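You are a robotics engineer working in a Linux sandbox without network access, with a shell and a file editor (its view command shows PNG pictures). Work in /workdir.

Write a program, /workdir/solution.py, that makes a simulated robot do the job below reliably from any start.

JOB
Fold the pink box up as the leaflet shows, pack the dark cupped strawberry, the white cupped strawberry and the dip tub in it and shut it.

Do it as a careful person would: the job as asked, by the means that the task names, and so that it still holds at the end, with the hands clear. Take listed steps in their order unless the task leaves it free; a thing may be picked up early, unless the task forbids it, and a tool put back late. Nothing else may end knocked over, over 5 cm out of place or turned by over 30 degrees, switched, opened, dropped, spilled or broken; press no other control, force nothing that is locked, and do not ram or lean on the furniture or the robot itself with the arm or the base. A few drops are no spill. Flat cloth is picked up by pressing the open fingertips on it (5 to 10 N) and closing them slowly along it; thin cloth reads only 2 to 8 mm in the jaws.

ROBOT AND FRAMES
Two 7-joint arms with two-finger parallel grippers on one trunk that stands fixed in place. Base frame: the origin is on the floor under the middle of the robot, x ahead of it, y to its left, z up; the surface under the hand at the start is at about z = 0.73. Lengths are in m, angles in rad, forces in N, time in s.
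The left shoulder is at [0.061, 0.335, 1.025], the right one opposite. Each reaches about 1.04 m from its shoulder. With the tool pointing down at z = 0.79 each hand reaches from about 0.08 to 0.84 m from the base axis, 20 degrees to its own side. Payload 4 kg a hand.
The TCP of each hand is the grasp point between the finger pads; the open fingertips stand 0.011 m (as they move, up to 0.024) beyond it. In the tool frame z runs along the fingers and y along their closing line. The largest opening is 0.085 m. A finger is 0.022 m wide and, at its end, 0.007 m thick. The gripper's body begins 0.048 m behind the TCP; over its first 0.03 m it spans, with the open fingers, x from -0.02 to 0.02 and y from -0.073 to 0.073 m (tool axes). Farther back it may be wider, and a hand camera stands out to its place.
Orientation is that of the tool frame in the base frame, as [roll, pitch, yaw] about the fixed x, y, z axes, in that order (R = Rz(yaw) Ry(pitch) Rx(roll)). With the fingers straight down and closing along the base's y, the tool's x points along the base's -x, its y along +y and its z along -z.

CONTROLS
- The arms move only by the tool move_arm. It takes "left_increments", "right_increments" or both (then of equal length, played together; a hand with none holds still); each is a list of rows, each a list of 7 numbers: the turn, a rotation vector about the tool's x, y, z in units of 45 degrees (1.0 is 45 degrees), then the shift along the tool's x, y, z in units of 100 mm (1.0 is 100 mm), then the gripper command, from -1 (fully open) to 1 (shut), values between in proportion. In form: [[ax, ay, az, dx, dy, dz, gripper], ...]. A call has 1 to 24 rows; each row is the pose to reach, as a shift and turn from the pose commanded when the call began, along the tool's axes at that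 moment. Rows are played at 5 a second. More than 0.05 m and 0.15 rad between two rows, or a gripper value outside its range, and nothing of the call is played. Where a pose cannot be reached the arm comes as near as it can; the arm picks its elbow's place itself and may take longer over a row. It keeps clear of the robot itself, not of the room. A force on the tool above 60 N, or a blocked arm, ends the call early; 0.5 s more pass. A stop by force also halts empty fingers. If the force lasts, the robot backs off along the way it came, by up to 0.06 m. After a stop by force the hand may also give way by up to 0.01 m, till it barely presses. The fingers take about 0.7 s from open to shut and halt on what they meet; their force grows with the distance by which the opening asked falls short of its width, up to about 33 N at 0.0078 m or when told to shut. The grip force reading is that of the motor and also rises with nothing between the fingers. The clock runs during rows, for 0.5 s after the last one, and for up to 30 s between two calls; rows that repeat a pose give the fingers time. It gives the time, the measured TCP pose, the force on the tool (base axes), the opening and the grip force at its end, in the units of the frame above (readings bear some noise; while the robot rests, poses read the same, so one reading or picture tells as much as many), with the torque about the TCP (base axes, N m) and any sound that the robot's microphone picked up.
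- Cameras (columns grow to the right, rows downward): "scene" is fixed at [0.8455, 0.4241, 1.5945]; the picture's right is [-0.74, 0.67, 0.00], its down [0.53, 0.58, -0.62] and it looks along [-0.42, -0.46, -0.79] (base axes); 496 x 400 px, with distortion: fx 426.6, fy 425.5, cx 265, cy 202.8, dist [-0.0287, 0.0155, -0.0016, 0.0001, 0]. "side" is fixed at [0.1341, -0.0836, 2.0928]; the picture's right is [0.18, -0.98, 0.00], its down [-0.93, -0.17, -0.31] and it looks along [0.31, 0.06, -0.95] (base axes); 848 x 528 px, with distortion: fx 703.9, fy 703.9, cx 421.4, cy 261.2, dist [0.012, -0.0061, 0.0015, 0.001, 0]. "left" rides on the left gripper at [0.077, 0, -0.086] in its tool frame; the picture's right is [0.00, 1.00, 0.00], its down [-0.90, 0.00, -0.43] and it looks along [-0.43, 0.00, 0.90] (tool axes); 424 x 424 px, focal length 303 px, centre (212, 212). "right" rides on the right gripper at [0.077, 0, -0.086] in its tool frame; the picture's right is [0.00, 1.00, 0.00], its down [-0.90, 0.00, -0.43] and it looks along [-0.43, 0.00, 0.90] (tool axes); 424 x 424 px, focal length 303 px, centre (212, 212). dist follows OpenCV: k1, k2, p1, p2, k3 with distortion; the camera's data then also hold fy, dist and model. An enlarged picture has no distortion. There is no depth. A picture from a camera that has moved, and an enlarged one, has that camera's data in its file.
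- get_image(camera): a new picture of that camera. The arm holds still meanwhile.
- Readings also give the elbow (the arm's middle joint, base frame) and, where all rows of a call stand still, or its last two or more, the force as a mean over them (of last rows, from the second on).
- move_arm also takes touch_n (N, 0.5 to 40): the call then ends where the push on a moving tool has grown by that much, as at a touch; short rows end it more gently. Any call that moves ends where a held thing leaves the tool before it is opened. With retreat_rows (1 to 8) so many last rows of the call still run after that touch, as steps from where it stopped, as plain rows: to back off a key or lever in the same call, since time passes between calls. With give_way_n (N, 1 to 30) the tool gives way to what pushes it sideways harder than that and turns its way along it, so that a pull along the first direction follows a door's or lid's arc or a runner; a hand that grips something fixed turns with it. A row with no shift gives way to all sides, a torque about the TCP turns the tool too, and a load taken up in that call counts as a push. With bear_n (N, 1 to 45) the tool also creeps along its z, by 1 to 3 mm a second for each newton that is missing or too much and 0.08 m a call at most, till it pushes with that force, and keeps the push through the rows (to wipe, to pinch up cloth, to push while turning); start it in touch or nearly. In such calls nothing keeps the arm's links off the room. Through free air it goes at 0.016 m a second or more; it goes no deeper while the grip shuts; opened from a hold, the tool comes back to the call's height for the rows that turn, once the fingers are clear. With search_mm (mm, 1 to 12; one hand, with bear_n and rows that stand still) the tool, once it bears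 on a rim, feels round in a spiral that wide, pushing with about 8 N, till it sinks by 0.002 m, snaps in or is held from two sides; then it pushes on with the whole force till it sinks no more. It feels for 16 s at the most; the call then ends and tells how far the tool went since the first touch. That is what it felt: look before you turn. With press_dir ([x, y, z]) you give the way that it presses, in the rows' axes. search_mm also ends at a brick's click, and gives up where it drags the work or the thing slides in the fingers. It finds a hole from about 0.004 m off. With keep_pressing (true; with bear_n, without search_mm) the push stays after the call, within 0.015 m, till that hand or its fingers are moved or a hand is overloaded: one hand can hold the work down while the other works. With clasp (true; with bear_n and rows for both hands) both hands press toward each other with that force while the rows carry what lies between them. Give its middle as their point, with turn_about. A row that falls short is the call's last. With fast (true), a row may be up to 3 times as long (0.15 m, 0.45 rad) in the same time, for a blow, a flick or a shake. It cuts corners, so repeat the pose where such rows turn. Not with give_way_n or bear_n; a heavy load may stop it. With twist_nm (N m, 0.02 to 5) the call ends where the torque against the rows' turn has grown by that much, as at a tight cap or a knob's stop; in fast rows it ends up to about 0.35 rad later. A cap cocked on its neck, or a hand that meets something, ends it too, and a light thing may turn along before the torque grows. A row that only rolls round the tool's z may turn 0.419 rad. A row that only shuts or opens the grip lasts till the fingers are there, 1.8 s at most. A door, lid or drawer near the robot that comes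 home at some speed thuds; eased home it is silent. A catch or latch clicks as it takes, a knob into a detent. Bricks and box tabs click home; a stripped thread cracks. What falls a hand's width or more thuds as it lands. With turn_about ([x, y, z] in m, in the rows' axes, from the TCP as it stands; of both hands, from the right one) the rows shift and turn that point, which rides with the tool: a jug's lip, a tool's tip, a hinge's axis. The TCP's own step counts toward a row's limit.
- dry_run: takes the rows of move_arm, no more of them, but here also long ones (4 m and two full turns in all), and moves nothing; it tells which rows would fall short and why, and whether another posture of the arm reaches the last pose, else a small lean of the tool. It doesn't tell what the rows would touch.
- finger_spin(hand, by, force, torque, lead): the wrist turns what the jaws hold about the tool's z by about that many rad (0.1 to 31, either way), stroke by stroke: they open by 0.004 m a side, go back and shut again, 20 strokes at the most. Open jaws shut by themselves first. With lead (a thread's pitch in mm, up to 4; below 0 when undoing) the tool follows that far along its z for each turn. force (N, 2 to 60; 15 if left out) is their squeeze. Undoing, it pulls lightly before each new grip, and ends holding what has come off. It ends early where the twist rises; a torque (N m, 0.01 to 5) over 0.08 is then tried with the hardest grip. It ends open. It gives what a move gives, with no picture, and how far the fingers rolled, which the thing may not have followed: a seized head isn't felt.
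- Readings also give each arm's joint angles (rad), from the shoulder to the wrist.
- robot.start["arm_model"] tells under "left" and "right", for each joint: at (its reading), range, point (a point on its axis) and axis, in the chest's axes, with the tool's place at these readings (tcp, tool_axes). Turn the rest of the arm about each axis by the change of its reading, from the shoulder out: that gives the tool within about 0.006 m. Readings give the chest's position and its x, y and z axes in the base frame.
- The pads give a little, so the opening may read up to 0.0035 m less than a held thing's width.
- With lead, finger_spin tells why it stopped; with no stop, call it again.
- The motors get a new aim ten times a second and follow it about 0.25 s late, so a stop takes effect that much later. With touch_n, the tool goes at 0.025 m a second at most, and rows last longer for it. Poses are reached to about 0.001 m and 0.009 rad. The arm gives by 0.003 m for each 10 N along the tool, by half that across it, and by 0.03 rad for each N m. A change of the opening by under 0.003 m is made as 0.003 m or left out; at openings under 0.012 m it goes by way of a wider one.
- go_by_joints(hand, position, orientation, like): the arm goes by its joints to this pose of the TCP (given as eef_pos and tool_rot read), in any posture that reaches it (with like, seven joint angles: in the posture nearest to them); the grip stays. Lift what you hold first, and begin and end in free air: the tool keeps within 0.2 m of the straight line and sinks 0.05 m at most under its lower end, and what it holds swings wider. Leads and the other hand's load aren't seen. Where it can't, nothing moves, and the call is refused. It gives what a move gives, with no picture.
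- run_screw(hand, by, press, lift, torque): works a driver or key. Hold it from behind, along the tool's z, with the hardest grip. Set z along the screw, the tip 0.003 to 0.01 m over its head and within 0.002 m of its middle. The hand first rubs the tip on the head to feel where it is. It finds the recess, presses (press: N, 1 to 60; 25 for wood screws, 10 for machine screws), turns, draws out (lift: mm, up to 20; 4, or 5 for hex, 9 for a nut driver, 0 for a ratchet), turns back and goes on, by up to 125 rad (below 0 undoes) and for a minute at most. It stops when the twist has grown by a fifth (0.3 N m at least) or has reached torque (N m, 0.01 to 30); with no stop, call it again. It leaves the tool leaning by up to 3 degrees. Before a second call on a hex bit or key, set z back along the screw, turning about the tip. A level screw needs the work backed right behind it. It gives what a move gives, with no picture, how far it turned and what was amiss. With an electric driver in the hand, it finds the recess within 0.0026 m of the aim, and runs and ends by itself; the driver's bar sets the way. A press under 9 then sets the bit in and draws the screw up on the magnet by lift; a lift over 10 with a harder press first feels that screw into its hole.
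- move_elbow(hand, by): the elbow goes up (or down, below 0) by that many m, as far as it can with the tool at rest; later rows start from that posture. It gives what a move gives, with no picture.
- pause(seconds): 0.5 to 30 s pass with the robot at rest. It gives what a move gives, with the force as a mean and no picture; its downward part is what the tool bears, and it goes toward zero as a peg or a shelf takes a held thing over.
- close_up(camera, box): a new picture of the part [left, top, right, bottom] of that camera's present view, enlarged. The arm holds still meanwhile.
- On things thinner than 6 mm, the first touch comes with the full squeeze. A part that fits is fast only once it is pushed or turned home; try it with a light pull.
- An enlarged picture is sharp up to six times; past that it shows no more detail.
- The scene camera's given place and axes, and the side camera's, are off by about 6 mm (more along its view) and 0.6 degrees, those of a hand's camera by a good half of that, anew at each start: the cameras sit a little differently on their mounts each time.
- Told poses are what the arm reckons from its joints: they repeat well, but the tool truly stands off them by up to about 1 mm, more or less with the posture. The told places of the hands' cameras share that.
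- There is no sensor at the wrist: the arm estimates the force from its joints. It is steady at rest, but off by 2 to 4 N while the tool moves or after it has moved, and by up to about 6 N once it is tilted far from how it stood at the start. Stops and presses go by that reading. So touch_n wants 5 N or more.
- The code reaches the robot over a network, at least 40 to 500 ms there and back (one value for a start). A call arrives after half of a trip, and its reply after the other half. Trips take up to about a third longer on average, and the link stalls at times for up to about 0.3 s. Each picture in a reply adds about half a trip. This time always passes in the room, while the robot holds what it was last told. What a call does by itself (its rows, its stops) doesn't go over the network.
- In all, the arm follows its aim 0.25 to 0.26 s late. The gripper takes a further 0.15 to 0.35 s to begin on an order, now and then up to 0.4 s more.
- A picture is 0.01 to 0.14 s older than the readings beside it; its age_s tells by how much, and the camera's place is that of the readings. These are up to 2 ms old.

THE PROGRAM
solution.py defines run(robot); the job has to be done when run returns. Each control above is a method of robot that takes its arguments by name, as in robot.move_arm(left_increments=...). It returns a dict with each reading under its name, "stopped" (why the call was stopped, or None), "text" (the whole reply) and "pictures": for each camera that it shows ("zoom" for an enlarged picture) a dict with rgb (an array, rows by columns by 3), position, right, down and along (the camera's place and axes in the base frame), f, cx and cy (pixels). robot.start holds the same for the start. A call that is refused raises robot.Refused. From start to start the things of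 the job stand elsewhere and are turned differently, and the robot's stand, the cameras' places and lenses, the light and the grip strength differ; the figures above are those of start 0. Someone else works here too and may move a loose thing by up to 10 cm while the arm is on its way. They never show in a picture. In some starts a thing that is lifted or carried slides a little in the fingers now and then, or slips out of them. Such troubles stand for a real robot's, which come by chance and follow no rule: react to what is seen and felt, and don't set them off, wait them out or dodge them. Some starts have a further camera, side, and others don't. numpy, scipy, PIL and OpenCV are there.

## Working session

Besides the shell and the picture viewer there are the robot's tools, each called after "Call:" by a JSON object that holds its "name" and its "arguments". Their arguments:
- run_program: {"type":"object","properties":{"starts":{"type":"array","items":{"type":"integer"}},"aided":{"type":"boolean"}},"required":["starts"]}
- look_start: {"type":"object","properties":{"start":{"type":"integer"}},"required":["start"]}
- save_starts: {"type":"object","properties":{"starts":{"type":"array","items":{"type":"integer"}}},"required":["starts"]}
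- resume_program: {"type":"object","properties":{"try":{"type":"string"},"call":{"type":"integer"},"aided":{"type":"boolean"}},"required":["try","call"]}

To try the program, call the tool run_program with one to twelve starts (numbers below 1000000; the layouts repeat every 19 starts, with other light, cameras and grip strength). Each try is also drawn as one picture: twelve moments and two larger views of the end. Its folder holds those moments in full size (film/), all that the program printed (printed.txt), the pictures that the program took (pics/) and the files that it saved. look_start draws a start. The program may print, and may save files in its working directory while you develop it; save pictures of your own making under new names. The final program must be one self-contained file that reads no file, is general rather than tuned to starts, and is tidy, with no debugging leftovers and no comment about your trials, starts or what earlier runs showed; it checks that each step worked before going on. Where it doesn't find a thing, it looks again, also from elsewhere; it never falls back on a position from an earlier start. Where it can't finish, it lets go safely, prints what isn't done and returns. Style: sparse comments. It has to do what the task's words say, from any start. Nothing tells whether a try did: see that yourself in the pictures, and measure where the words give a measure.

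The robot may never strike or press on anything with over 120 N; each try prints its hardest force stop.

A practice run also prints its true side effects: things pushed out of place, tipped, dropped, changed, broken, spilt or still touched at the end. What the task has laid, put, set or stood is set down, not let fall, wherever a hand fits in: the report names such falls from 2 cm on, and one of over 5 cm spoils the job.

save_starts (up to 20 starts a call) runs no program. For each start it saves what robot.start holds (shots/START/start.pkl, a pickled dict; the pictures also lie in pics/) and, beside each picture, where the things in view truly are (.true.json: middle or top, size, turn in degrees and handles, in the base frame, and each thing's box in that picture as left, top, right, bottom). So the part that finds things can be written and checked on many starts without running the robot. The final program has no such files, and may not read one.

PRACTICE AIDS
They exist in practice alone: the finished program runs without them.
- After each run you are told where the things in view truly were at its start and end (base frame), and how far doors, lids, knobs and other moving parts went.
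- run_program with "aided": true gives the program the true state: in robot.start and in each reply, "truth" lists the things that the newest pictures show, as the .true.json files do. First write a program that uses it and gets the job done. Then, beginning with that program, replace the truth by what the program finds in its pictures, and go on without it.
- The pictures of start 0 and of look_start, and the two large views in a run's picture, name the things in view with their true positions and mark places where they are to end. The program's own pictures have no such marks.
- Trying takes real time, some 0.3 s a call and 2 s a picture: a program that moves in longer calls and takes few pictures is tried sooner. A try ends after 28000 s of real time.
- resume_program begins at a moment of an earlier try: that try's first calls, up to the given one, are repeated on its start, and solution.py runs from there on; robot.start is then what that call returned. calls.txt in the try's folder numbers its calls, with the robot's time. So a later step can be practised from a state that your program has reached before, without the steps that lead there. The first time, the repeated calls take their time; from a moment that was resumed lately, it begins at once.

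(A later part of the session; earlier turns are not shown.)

Call:
{"name": "run_program", "arguments": {"starts": [542084,14,2,10,5,1015], "aided": true}}

```text
start 542084: the program ran to its end; ended at 223 s after 102 calls; force stops 0; side effects: none; picture: runs/096_start542084/film.png
truly, at the start (base frame, m): pink box middle [0.418, -0.07, 0.731], turned -3.0 degrees; dark cupped strawberry middle [0.506, -0.324, 0.752], turned -170.0 degrees; pink box inside top [0.418, -0.068, 0.733], turned -3.0 degrees; white cupped strawberry middle [0.575, -0.311, 0.752], turned -170.0 degrees; dip tub middle [0.643, -0.298, 0.749], turned 100.0 degrees; order tray middle [0.575, -0.311, 0.735], turned 100.0 degrees; pink box right back ear middle [0.539, 0.025, 0.731], turned to 0.0 degrees (shut 90.0, open 0.0); pink box right side middle [0.534, -0.076, 0.731], turned to 0.0 degrees (shut 90.0, open 0.0); box leaflet middle [0.798, 0.013, 0.863], turned -94.0 degrees; pink box back wall middle [0.424, 0.031, 0.731], turned to -0.0 degrees (shut 90.0, open 0.0); pink box inner wall middle [0.411, -0.226, 0.731], turned to 0.0 degrees (shut 90.0, open 0.0); pink box right lid wing middle [0.534, 0.125, 0.731], turned to 0.0 degrees (shut 90.0, open 0.0); pink box right front ear middle [0.529, -0.178, 0.731], turned to -0.0 degrees (shut 90.0, open 0.0); pink box wall top middle [0.412, -0.199, 0.731], turned to -0.0 degrees (shut 90.0, open 0.0); pink box lid middle [0.428, 0.127, 0.731], turned to 0.0 degrees (shut 90.0, open 0.0); pink box front wall middle [0.413, -0.171, 0.731], turned to -0.0 degrees (shut 90.0, open 0.0)
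truly, at the end (base frame, m): pink box middle [0.445, -0.049, 0.731], turned -3.0 degrees; dark cupped strawberry middle [0.506, -0.324, 0.752], turned -170.0 degrees; pink box inside top [0.445, -0.047, 0.733], turned -3.0 degrees; white cupped strawberry middle [0.575, -0.311, 0.752], turned -170.0 degrees; dip tub middle [0.643, -0.298, 0.749], turned 100.0 degrees; pink box front wall middle [0.441, -0.15, 0.732], turned to 0.1 degrees (shut 90.0, open 0.0); pink box wall top middle [0.439, -0.178, 0.732], turned to -0.0 degrees (shut 90.0, open 0.0); pink box right side middle [0.535, -0.053, 0.756], turned to 93.5 degrees (shut 90.0, open 0.0); pink box right front ear middle [0.551, -0.149, 0.757], turned to -42.1 degrees (shut 90.0, open 0.0); pink box inner wall middle [0.438, -0.205, 0.732], turned to -0.0 degrees (shut 90.0, open 0.0); pink box left side middle [0.356, -0.045, 0.756], turned to 93.8 degrees (shut 90.0, open 0.0); pink box left front ear middle [0.331, -0.139, 0.757], turned to -42.9 degrees (shut 90.0, open 0.0); pink box back wall middle [0.45, 0.052, 0.731], turned to -0.0 degrees (shut 90.0, open 0.0); pink box right back ear middle [0.558, 0.04, 0.757], turned to -42.1 degrees (shut 90.0, open 0.0); pink box left back ear middle [0.341, 0.049, 0.757], turned to -42.9 degrees (shut 90.0, open 0.0); pink box lid middle [0.454, 0.148, 0.731], turned to -0.0 degrees (shut 90.0, open 0.0)
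truly, parts that move: pink box right back ear turns from 90 (shut) to 0 (open) degrees: 0 at the start, -76.9 to 0.1 on the way, -42.1 at the end; pink box right side turns from 90 (shut) to 0 (open) degrees: 0 at the start, 0 to 160.4 on the way, 93.5 at the end; pink box back wall turns from 90 (shut) to 0 (open) degrees: -0 at the start, -0 to 0.1 on the way, -0 at the end; pink box inner wall turns from 90 (shut) to 0 (open) degrees: 0 at the start, 0 to 0 on the way, -0 at the end; pink box right lid wing turns from 90 (shut) to 0 (open) degrees: 0 at the start, 0 to 0.1 on the way, 0.1 at the end; pink box right front ear turns from 90 (shut) to 0 (open) degrees: -0 at the start, -77 to -0 on the way, -42.1 at the end; pink box wall top turns from 90 (shut) to 0 (open) degrees: -0 at the start, -0 to -0 on the way, -0 at the end; pink box lid turns from 90 (shut) to 0 (open) degrees: 0 at the start, -0.1 to 0 on the way, -0 at the end

start 14: the program ran to its end; ended at 177 s after 78 calls; force stops 0; side effects: none; picture: runs/096_start14/film.png
truly, at the start (base frame, m): pink box middle [0.418, -0.07, 0.731], turned -3.0 degrees; dark cupped strawberry middle [0.506, -0.324, 0.752], turned -170.0 degrees; pink box inside top [0.418, -0.068, 0.733], turned -3.0 degrees; white cupped strawberry middle [0.575, -0.311, 0.752], turned -170.0 degrees; dip tub middle [0.643, -0.298, 0.749], turned 100.0 degrees; pink box back wall middle [0.424, 0.031, 0.731], turned to -0.0 degrees (shut 90.0, open 0.0); pink box left back ear middle [0.308, 0.037, 0.731], turned to 0.0 degrees (shut 90.0, open 0.0); pink box left side middle [0.302, -0.064, 0.731], turned to -0.0 degrees (shut 90.0, open 0.0); pink box lid middle [0.428, 0.127, 0.731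], turned to 0.0 degrees (shut 90.0, open 0.0); pink box left lid wing middle [0.323, 0.136, 0.731], turned to 0.0 degrees (shut 90.0, open 0.0); pink box right back ear middle [0.539, 0.025, 0.731], turned to 0.0 degrees (shut 90.0, open 0.0); pink box right side middle [0.534, -0.076, 0.731], turned to 0.0 degrees (shut 90.0, open 0.0); pink box front wall middle [0.413, -0.171, 0.731], turned to -0.0 degrees (shut 90.0, open 0.0); pink box right lid wing middle [0.534, 0.125, 0.731], turned to 0.0 degrees (shut 90.0, open 0.0); pink box left front ear middle [0.297, -0.166, 0.731], turned to -0.0 degrees (shut 90.0, open 0.0); pink box lid flap middle [0.433, 0.219, 0.731], turned to 0.0 degrees (shut 90.0, open 0.0)
truly, at the end (base frame, m): pink box middle [0.444, -0.049, 0.732], turned -2.0 degrees; dark cupped strawberry middle [0.506, -0.324, 0.752], turned -170.0 degrees; pink box inside top [0.444, -0.047, 0.733], turned -2.0 degrees; white cupped strawberry middle [0.575, -0.311, 0.752], turned -170.0 degrees; dip tub middle [0.643, -0.298, 0.749], turned 100.0 degrees; pink box front wall middle [0.441, -0.15, 0.732], turned to 0.1 degrees (shut 90.0, open 0.0); pink box right side middle [0.534, -0.052, 0.756], turned to 93.8 degrees (shut 90.0, open 0.0); pink box wall top middle [0.44, -0.178, 0.732], turned to -0.0 degrees (shut 90.0, open 0.0); pink box right front ear middle [0.55, -0.148, 0.757], turned to -41.9 degrees (shut 90.0, open 0.0); pink box inner wall middle [0.439, -0.206, 0.732], turned to -0.0 degrees (shut 90.0, open 0.0); pink box left side middle [0.354, -0.046, 0.756], turned to 93.6 degrees (shut 90.0, open 0.0); pink box left front ear middle [0.332, -0.14, 0.757], turned to -41.4 degrees (shut 90.0, open 0.0); pink box back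 wall middle [0.448, 0.052, 0.732], turned to -0.0 degrees (shut 90.0, open 0.0); pink box right back ear middle [0.556, 0.041, 0.757], turned to -41.9 degrees (shut 90.0, open 0.0); pink box left back ear middle [0.339, 0.049, 0.757], turned to -41.4 degrees (shut 90.0, open 0.0); pink box lid middle [0.451, 0.148, 0.731], turned to 0.0 degrees (shut 90.0, open 0.0)
truly, parts that move: pink box back wall turns from 90 (shut) to 0 (open) degrees: -0 at the start, -0 to 0.1 on the way, -0 at the end; pink box left back ear turns from 90 (shut) to 0 (open) degrees: 0 at the start, -74.8 to 0.1 on the way, -41.4 at the end; pink box left side turns from 90 (shut) to 0 (open) degrees: -0 at the start, -0 to 159.7 on the way, 93.6 at the end; pink box lid turns from 90 (shut) to 0 (open) degrees: 0 at the start, -0.1 to 0 on the way, 0 at the end; pink box left lid wing turns from 90 (shut) to 0 (open) degrees: 0 at the start, 0 to 0.1 on the way, 0.1 at the end; pink box right back ear turns from 90 (shut) to 0 (open) degrees: 0 at the start, -76.4 to 0.1 on the way, -41.9 at the end; pink box right side turns from 90 (shut) to 0 (open) degrees: 0 at the start, 0 to 160.3 on the way, 93.8 at the end; pink box front wall turns from 90 (shut) to 0 (open) degrees: -0 at the start, -0 to 0.1 on the way, 0.1 at the end

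start 2: the program ran to its end; ended at 147 s after 71 calls; force stops 0; side effects: none; picture: runs/096_start2/film.png
truly, at the start (base frame, m): pink box middle [0.351, 0.08, 0.731], turned 2.0 degrees; dark cupped strawberry middle [0.318, -0.324, 0.752], turned -175.0 degrees; pink box inside top [0.351, 0.082, 0.733], turned 2.0 degrees; white cupped strawberry middle [0.387, -0.318, 0.752], turned -175.0 degrees; dip tub middle [0.457, -0.312, 0.749], turned 95.0 degrees; pink box front wall middle [0.355, -0.021, 0.731], turned to -0.0 degrees (shut 90.0, open 0.0); pink box wall top middle [0.356, -0.049, 0.731], turned to -0.0 degrees (shut 90.0, open 0.0); pink box inner wall middle [0.357, -0.077, 0.731], turned to -0.0 degrees (shut 90.0, open 0.0); pink box right front ear middle [0.471, -0.018, 0.731], turned to -0.0 degrees (shut 90.0, open 0.0); pink box left front ear middle [0.239, -0.027, 0.731], turned to -0.0 degrees (shut 90.0, open 0.0); pink box right side middle [0.467, 0.084, 0.731], turned to 0.0 degrees (shut 90.0, open 0.0); pink box left side middle [0.235, 0.076, 0.731], turned to 0.0 degrees (shut 90.0, open 0.0); order tray middle [0.387, -0.318, 0.735], turned 95.0 degrees; pink box back wall middle [0.348, 0.181, 0.731], turned to -0.0 degrees (shut 90.0, open 0.0); pink box right back ear middle [0.463, 0.185, 0.731], turned to 0.0 degrees (shut 90.0, open 0.0); pink box left back ear middle [0.232, 0.176, 0.731], turned to 0.0 degrees (shut 90.0, open 0.0)
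truly, at the end (base frame, m): pink box middle [0.397, 0.039, 0.731], turned -9.0 degrees; dark cupped strawberry middle [0.318, -0.324, 0.752], turned -175.0 degrees; pink box inside top [0.398, 0.04, 0.733], turned -9.0 degrees; white cupped strawberry middle [0.387, -0.318, 0.752], turned -175.0 degrees; dip tub middle [0.457, -0.312, 0.749], turned 95.0 degrees; pink box front wall middle [0.382, -0.061, 0.732], turned to 0.1 degrees (shut 90.0, open 0.0); pink box right side middle [0.486, 0.025, 0.756], turned to 93.7 degrees (shut 90.0, open 0.0); pink box wall top middle [0.378, -0.089, 0.732], turned to 0.0 degrees (shut 90.0, open 0.0); pink box right front ear middle [0.491, -0.071, 0.757], turned to -42.7 degrees (shut 90.0, open 0.0); pink box inner wall middle [0.374, -0.116, 0.732], turned to 0.0 degrees (shut 90.0, open 0.0); pink box left side middle [0.309, 0.052, 0.756], turned to 93.9 degrees (shut 90.0, open 0.0); pink box left front ear middle [0.275, -0.038, 0.757], turned to -43.1 degrees (shut 90.0, open 0.0); pink box back wall middle [0.413, 0.139, 0.731], turned to -0.0 degrees (shut 90.0, open 0.0); pink box right back ear middle [0.519, 0.115, 0.757], turned to -42.7 degrees (shut 90.0, open 0.0); pink box left back ear middle [0.304, 0.147, 0.757], turned to -43.1 degrees (shut 90.0, open 0.0); pink box lid middle [0.427, 0.234, 0.731], turned to 0.0 degrees (shut 90.0, open 0.0)
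truly, parts that move: pink box front wall turns from 90 (shut) to 0 (open) degrees: -0 at the start, -0 to 0.1 on the way, 0.1 at the end; pink box wall top turns from 90 (shut) to 0 (open) degrees: -0 at the start, -0 to -0 on the way, 0 at the end; pink box inner wall turns from 90 (shut) to 0 (open) degrees: -0 at the start, -0 to -0 on the way, 0 at the end; pink box right front ear turns from 90 (shut) to 0 (open) degrees: -0 at the start, -77.8 to -0 on the way, -42.7 at the end; pink box left front ear turns from 90 (shut) to 0 (open) degrees: -0 at the start, -77.7 to 0.1 on the way, -43.1 at the end; pink box right side turns from 90 (shut) to 0 (open) degrees: 0 at the start, 0 to 160.7 on the way, 93.7 at the end; pink box left side turns from 90 (shut) to 0 (open) degrees: 0 at the start, 0 to 160.6 on the way, 93.9 at the end; pink box back wall turns from 90 (shut) to 0 (open) degrees: -0 at the start, -0 to 0.1 on the way, -0 at the end

start 10: the program ran to its end; ended at 187 s after 89 calls; force stops 0; side effects: none; picture: runs/096_start10/film.png
truly, at the start (base frame, m): pink box middle [0.41, 0.06, 0.731], turned 5.0 degrees; dark cupped strawberry middle [0.526, -0.262, 0.752], turned -9.0 degrees; pink box inside top [0.41, 0.062, 0.733], turned 5.0 degrees; white cupped strawberry middle [0.457, -0.251, 0.752], turned -9.0 degrees; dip tub middle [0.388, -0.241, 0.749], turned -99.0 degrees; pink box right side middle [0.526, 0.071, 0.731], turned to 0.0 degrees (shut 90.0, open 0.0); pink box back wall middle [0.401, 0.161, 0.731], turned to -0.0 degrees (shut 90.0, open 0.0); pink box right back ear middle [0.516, 0.171, 0.731], turned to 0.0 degrees (shut 90.0, open 0.0); pink box front wall middle [0.42, -0.041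, 0.731], turned to -0.0 degrees (shut 90.0, open 0.0); pink box right front ear middle [0.535, -0.031, 0.731], turned to -0.0 degrees (shut 90.0, open 0.0); order tray middle [0.457, -0.252, 0.735], turned -99.0 degrees; pink box wall top middle [0.422, -0.068, 0.731], turned to -0.0 degrees (shut 90.0, open 0.0); pink box left side middle [0.295, 0.049, 0.731], turned to 0.0 degrees (shut 90.0, open 0.0); pink box left back ear middle [0.285, 0.15, 0.731], turned to 0.0 degrees (shut 90.0, open 0.0); pink box lid middle [0.392, 0.257, 0.731], turned to 0.0 degrees (shut 90.0, open 0.0); pink box inner wall middle [0.425, -0.096, 0.731], turned to -0.0 degrees (shut 90.0, open 0.0)
truly, at the end (base frame, m): pink box middle [0.429, 0.053, 0.731], turned -3.0 degrees; dark cupped strawberry middle [0.526, -0.262, 0.752], turned -9.0 degrees; pink box inside top [0.429, 0.054, 0.733], turned -3.0 degrees; white cupped strawberry middle [0.457, -0.251, 0.752], turned -9.0 degrees; dip tub middle [0.388, -0.241, 0.749], turned -99.0 degrees; pink box front wall middle [0.425, -0.049, 0.732], turned to 0.1 degrees (shut 90.0, open 0.0); pink box right side middle [0.519, 0.048, 0.756], turned to 93.6 degrees (shut 90.0, open 0.0); pink box wall top middle [0.423, -0.076, 0.732], turned to -0.0 degrees (shut 90.0, open 0.0); pink box right front ear middle [0.534, -0.047, 0.757], turned to -41.9 degrees (shut 90.0, open 0.0); pink box inner wall middle [0.422, -0.104, 0.732], turned to -0.0 degrees (shut 90.0, open 0.0); pink box left side middle [0.339, 0.057, 0.756], turned to 93.5 degrees (shut 90.0, open 0.0); pink box left front ear middle [0.316, -0.037, 0.757], turned to -42.1 degrees (shut 90.0, open 0.0); pink box back wall middle [0.434, 0.154, 0.732], turned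 to 0.1 degrees (shut 90.0, open 0.0); pink box right back ear middle [0.542, 0.141, 0.757], turned to -41.9 degrees (shut 90.0, open 0.0); pink box left back ear middle [0.325, 0.151, 0.757], turned to -42.1 degrees (shut 90.0, open 0.0); pink box lid middle [0.438, 0.25, 0.732], turned to -0.1 degrees (shut 90.0, open 0.0)
truly, parts that move: pink box right side turns from 90 (shut) to 0 (open) degrees: 0 at the start, 0 to 160.3 on the way, 93.6 at the end; pink box back wall turns from 90 (shut) to 0 (open) degrees: -0 at the start, -0 to 0.1 on the way, 0.1 at the end; pink box right back ear turns from 90 (shut) to 0 (open) degrees: 0 at the start, -76.5 to 0.1 on the way, -41.9 at the end; pink box front wall turns from 90 (shut) to 0 (open) degrees: -0 at the start, -0 to 0.1 on the way, 0.1 at the end; pink box right front ear turns from 90 (shut) to 0 (open) degrees: -0 at the start, -76.5 to -0 on the way, -41.9 at the end; pink box wall top turns from 90 (shut) to 0 (open) degrees: -0 at the start, -0 to -0 on the way, -0 at the end; pink box left side turns from 90 (shut) to 0 (open) degrees: 0 at the start, 0 to 160.3 on the way, 93.5 at the end; pink box left back ear turns from 90 (shut) to 0 (open) degrees: 0 at the start, -76 to 0.1 on the way, -42.1 at the end

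start 5: the program ran to its end; ended at 136 s after 66 calls; force stops 0; side effects: none; picture: runs/096_start5/film.png
truly, at the start (base frame, m): pink box middle [0.458, 0.055, 0.731], turned -12.0 degrees; dark cupped strawberry middle [0.362, -0.172, 0.752], turned 173.0 degrees; pink box inside top [0.458, 0.056, 0.733], turned -12.0 degrees; white cupped strawberry middle [0.431, -0.181, 0.752], turned 173.0 degrees; dip tub middle [0.501, -0.189, 0.749], turned 83.0 degrees; pink box back wall middle [0.48, 0.154, 0.731], turned to -0.0 degrees (shut 90.0, open 0.0); order tray middle [0.431, -0.18, 0.735], turned 83.0 degrees; pink box left side middle [0.344, 0.08, 0.731], turned to 0.0 degrees (shut 90.0, open 0.0); pink box left back ear middle [0.366, 0.178, 0.731], turned to 0.0 degrees (shut 90.0, open 0.0); pink box right side middle [0.572, 0.03, 0.731], turned to 0.0 degrees (shut 90.0, open 0.0); pink box right back ear middle [0.593, 0.128, 0.731], turned to 0.0 degrees (shut 90.0, open 0.0); pink box front wall middle [0.436, -0.044, 0.731], turned to -0.0 degrees (shut 90.0, open 0.0); pink box lid middle [0.5, 0.248, 0.731], turned to 0.0 degrees (shut 90.0, open 0.0); pink box wall top middle [0.43, -0.071, 0.731], turned to -0.0 degrees (shut 90.0, open 0.0); pink box left front ear middle [0.323, -0.021, 0.731], turned to -0.0 degrees (shut 90.0, open 0.0); pink box left lid wing middle [0.397, 0.273, 0.731], turned to 0.0 degrees (shut 90.0, open 0.0)
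truly, at the end (base frame, m): pink box middle [0.471, 0.075, 0.731], turned -11.0 degrees; dark cupped strawberry middle [0.362, -0.172, 0.752], turned 173.0 degrees; pink box inside top [0.472, 0.077, 0.733], turned -11.0 degrees; white cupped strawberry middle [0.431, -0.181, 0.752], turned 173.0 degrees; dip tub middle [0.501, -0.189, 0.749], turned 83.0 degrees; pink box front wall middle [0.452, -0.024, 0.732], turned to 0.1 degrees (shut 90.0, open 0.0); pink box wall top middle [0.446, -0.052, 0.732], turned to -0.0 degrees (shut 90.0, open 0.0); pink box right side middle [0.56, 0.057, 0.756], turned to 93.1 degrees (shut 90.0, open 0.0); pink box right front ear middle [0.56, -0.04, 0.757], turned to -41.6 degrees (shut 90.0, open 0.0); pink box inner wall middle [0.441, -0.079, 0.732], turned to -0.0 degrees (shut 90.0, open 0.0); pink box left side middle [0.383, 0.092, 0.756], turned to 93.9 degrees (shut 90.0, open 0.0); pink box left front ear middle [0.345, 0.004, 0.757], turned to -43.8 degrees (shut 90.0, open 0.0); pink box back wall middle [0.491, 0.174, 0.732], turned to 0.0 degrees (shut 90.0, open 0.0); pink box right back ear middle [0.596, 0.146, 0.757], turned to -41.6 degrees (shut 90.0, open 0.0); pink box left back ear middle [0.383, 0.187, 0.757], turned to -43.8 degrees (shut 90.0, open 0.0); order tray middle [0.431, -0.18, 0.735], turned 83.0 degrees
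truly, parts that move: pink box back wall turns from 90 (shut) to 0 (open) degrees: -0 at the start, -0 to 0.2 on the way, 0 at the end; pink box left side turns from 90 (shut) to 0 (open) degrees: 0 at the start, 0 to 161.1 on the way, 93.9 at the end; pink box left back ear turns from 90 (shut) to 0 (open) degrees: 0 at the start, -78.8 to 0.2 on the way, -43.8 at the end; pink box right side turns from 90 (shut) to 0 (open) degrees: 0 at the start, 0 to 160.3 on the way, 93.1 at the end; pink box right back ear turns from 90 (shut) to 0 (open) degrees: 0 at the start, -76.6 to 0.1 on the way, -41.6 at the end; pink box front wall turns from 90 (shut) to 0 (open) degrees: -0 at the start, -0 to 0.1 on the way, 0.1 at the end; pink box lid turns from 90 (shut) to 0 (open) degrees: 0 at the start, -0.1 to 0 on the way, -0.1 at the end; pink box wall top turns from 90 (shut) to 0 (open) degrees: -0 at the start, -0 to -0 on the way, -0 at the end

start 1015: the program ran to its end; ended at 211 s after 90 calls; force stops 0; side effects: none; picture: runs/096_start1015/film.png
truly, at the start (base frame, m): pink box middle [0.468, 0.02, 0.731], turned -1.0 degrees; dark cupped strawberry middle [0.559, -0.22, 0.752], turned 45.0 degrees; pink box inside top [0.468, 0.022, 0.733], turned -1.0 degrees; white cupped strawberry middle [0.509, -0.269, 0.752], turned 45.0 degrees; dip tub middle [0.461, -0.319, 0.749], turned -45.0 degrees; order tray middle [0.51, -0.27, 0.735], turned -45.0 degrees; pink box back wall middle [0.469, 0.121, 0.731], turned to -0.0 degrees (shut 90.0, open 0.0); pink box left back ear middle [0.353, 0.122, 0.731], turned to 0.0 degrees (shut 90.0, open 0.0); pink box left side middle [0.352, 0.021, 0.731], turned to -0.0 degrees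 (shut 90.0, open 0.0); pink box right back ear middle [0.585, 0.12, 0.731], turned to 0.0 degrees (shut 90.0, open 0.0); pink box right side middle [0.584, 0.019, 0.731], turned to 0.0 degrees (shut 90.0, open 0.0); pink box lid middle [0.47, 0.217, 0.731], turned to 0.0 degrees (shut 90.0, open 0.0); pink box front wall middle [0.467, -0.081, 0.731], turned to -0.0 degrees (shut 90.0, open 0.0); pink box inner wall middle [0.466, -0.136, 0.731], turned to 0.0 degrees (shut 90.0, open 0.0); pink box left lid wing middle [0.364, 0.222, 0.731], turned to 0.0 degrees (shut 90.0, open 0.0); pink box wall top middle [0.467, -0.109, 0.731], turned to -0.0 degrees (shut 90.0, open 0.0)
truly, at the end (base frame, m): pink box middle [0.491, 0.032, 0.731], turned -2.0 degrees; dark cupped strawberry middle [0.559, -0.22, 0.752], turned 45.0 degrees; pink box inside top [0.491, 0.034, 0.733], turned -2.0 degrees; white cupped strawberry middle [0.509, -0.269, 0.752], turned 45.0 degrees; dip tub middle [0.461, -0.319, 0.749], turned -45.0 degrees; pink box front wall middle [0.487, -0.069, 0.732], turned to 0.2 degrees (shut 90.0, open 0.0); pink box wall top middle [0.486, -0.097, 0.732], turned to 0.0 degrees (shut 90.0, open 0.0); pink box right side middle [0.58, 0.029, 0.756], turned to 93.7 degrees (shut 90.0, open 0.0); pink box right front ear middle [0.597, -0.067, 0.757], turned to -42.1 degrees (shut 90.0, open 0.0); pink box inner wall middle [0.485, -0.125, 0.732], turned to 0.0 degrees (shut 90.0, open 0.0); pink box left side middle [0.401, 0.035, 0.756], turned to 93.8 degrees (shut 90.0, open 0.0); pink box left front ear middle [0.378, -0.059, 0.757], turned to -42.9 degrees (shut 90.0, open 0.0); pink box back wall middle [0.494, 0.133, 0.732], turned to 0.0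 degrees (shut 90.0, open 0.0); pink box right back ear middle [0.602, 0.122, 0.757], turned to -42.1 degrees (shut 90.0, open 0.0); pink box left back ear middle [0.385, 0.129, 0.757], turned to -42.9 degrees (shut 90.0, open 0.0); pink box lid middle [0.497, 0.229, 0.732], turned to -0.0 degrees (shut 90.0, open 0.0)
truly, parts that move: pink box back wall turns from 90 (shut) to 0 (open) degrees: -0 at the start, -0 to 0.1 on the way, 0 at the end; pink box left back ear turns from 90 (shut) to 0 (open) degrees: 0 at the start, -77 to 0.2 on the way, -42.9 at the end; pink box left side turns from 90 (shut) to 0 (open) degrees: -0 at the start, -0 to 160.5 on the way, 93.8 at the end; pink box right back ear turns from 90 (shut) to 0 (open) degrees: 0 at the start, -76.7 to 0.2 on the way, -42.1 at the end; pink box right side turns from 90 (shut) to 0 (open) degrees: 0 at the start, 0 to 160.3 on the way, 93.7 at the end; pink box lid turns from 90 (shut) to 0 (open) degrees: 0 at the start, -0.1 to 0 on the way, -0 at the end; pink box front wall turns from 90 (shut) to 0 (open) degrees: -0 at the start, -0 to 0.2 on the way, 0.2 at the end; pink box inner wall turns from 90 (shut) to 0 (open) degrees: 0 at the start, 0 to 0 on the way, 0 at the end
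```

```bash
cd /workdir && for d in runs/096*; do echo $d; grep -E "side|edge|s=" $d/log.txt | grep -v "stop at\|>>" | cut -c1-100 | tr '\n' ' ' | sed 's/   side/\n side/g; s/look 1.00  err//g; s/l[fb]e=[-0-9/]*//g; s/r[fb]e=[-0-9/]*//g; s/  */ /g'; echo; done
```

```text
runs/096_start10

 side -1 push 12.5 room 48.0 edge -2.1 miss [-1.7 -0.3 2. ] F [-3.6 1.2 5.2] None 112 v12 [-0.1 1.2 0.1] ls=0/0 
 side -1 push 13.5 room 48.0 edge -1.4 miss [-2.4 0.1 1.1] F [-2.9 1.8 3.2] None 141 v13 [-0.1 1. 0. ] ls=94/94 
 side 1 push 12.5 room 84.7 edge -1.0 miss [ 2.7 -0.6 1.9] F [ 6.2 -0.2 0. ] None 185 v16 [-0.3 1.1 0.1] rs=93/94 
runs/096_start1015

 side -1 push 12.5 room 24.0 edge -1.8 miss [-1.9 -0.1 2.8] F [-2.4 2.3 8.8] None 99 v10 [ 0.3 0.4 -0.1] ls=2/0 
 side -1 push 13.5 room 20.0 edge -1.2 miss [-2.5 0. 1.9] F [-0.6 2.6 5.5] None 129 v11 [-0. 0.1 -0.2] ls=1/0 
 side -1 push 14.5 room 24.0 edge -0.8 miss [-2.9 0.2 0.9] F [-4.4 2.7 5. ] None 159 v12 look 1.00 MOVED [ 5.6 -2.1 -2.1] err [ 0.3 0.5 -0.1] ls=94/94 
 side 1 push 12.5 room 99.9 edge -1.7 miss [ 2. -0.4 1.1] F [ 7.8 -0.7 0.7] None 208 v15 [ 0.3 0.1 -0.1] rs=93/94 
runs/096_start14

 side -1 push 12.5 room 24.0 edge -2.0 miss [-1.8 -0.1 1.2] F [-3.4 -0.4 5. ] None 98 v10 [-0.7 2.1 0. ] ls=94/94 
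 side 1 push 12.5 room 128.0 edge -1.9 miss [ 1.8 -0.5 3.2] F [ 1.8 -0.4 4.2] None 143 v13 [-0.9 2.1 0. ] rs=-0/0 
 side 1 push 13.5 room 128.0 edge -0.4 miss [ 3.3 -1. 1.1] F [2.2 0.2 1.8] None 174 v14 [-0.3 2.3 0. ] rs=94/94 
runs/096_start2

 side -1 push 12.5 room 68.8 edge -0.2 miss [-3.5 0.1 1.3] F [-5.2 0.8 5.5] None 102 v11 [1.3 0.7 0. ] ls=94/94 
 side 1 push 12.5 room 64.7 edge -1.6 miss [ 2.1 -0.5 1.7] F [ 2.5 -0.3 1.9] None 145 v14 [0.9 0.3 0.1] rs=94/94 
runs/096_start5

 side -1 push 12.5 room 42.4 edge -0.4 miss [-3.2 0.3 0.9] F [-5. 0.2 5. ] None 90 v10 [ 0.1 -1. -0.2] ls=94/94 
 side 1 push 12.5 room 73.6 edge -1.3 miss [ 2.2 -1.1 1.6] F [ 4.3 -1.4 0. ] None 133 v13 [ 0.5 -1.2 -0.1] rs=93/93 
runs/096_start542084

 side -1 push 12.5 room 28.0 edge -1.5 miss [-2.2 -0.1 2.8] F [-5. 0.2 4.7] None 92 v10 [1.1 0.8 0.1] ls=1/0 
 side -1 push 13.5 room 28.0 edge -1.9 miss [-1.9 -0.3 2.8] F [-6.7 2.5 3.8] None 121 v11 [1.2 1. 0.1] ls=1/0 
 side -1 push 14.5 room 28.0 edge -1.8 miss [-1.9 -0.2 2.5] F [-6.9 1.9 6.4] None 149 v12 [ 1.1 1. -0.1] ls=1/0 
 side -1 push 15.5 room 28.0 edge -0.4 miss [-3.3 0.4 0.8] F [-6.4 2.2 3.5] None 177 v13 [ 0.9 1. -0. ] ls=94/94 
 side 1 push 12.5 room 112.8 edge -1.4 miss [ 2.3 -0.2 0.9] F [2.3 0.2 0.5] None 220 v16 [ 1. 0.7 -0.1] rs=93/94 
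```

```bash
cd /workdir && wc -l dev/final.py && cat dev/b.sh dev/ed.py dev/x_sides.py
```

```text
1211 dev/final.py
cd /workdir; cat dev/final.py dev/dbg2.py $1 > solution.py; python3 -m py_compile solution.py; date +%T
def sub(f,a,b):
    f='/workdir/dev/'+f; s=open(f).read(); assert s.count(a)==1,(f,a,s.count(a)); open(f,'w').write(s.replace(a,b))
_rs=raise_side
def raise_side(arms,box,h,su,push,wary):
    w=box.world((su*(91.5+49.3+3),35,0)); print('   side',su,'push',push,'room',round(float(J[0].room[int((w[1]+0.6)*250+.5),int(w[0]*250+.5)]),1))
    return _rs(arms,box,h,su,push,True)
J=[]
_tip=Arms.tip
def tip_(self,h,frame):
    r=_tip(self,h,frame)
    if sys._getframe(1).f_code.co_name=='raise_side': print('   edge',round(abs(r[0])-91.5+37.5-49.3,1),'miss',(self.pose(h)[0]-self.aim[h][0])*1000,'F',self.force(h),self.last['stopped'])
    return r
Arms.tip=tip_
def run(robot):
    job=Job(robot); J.append(job); job.find_blank(); job.make_room(); job.raise_sides(); let_go(job.arms)
```

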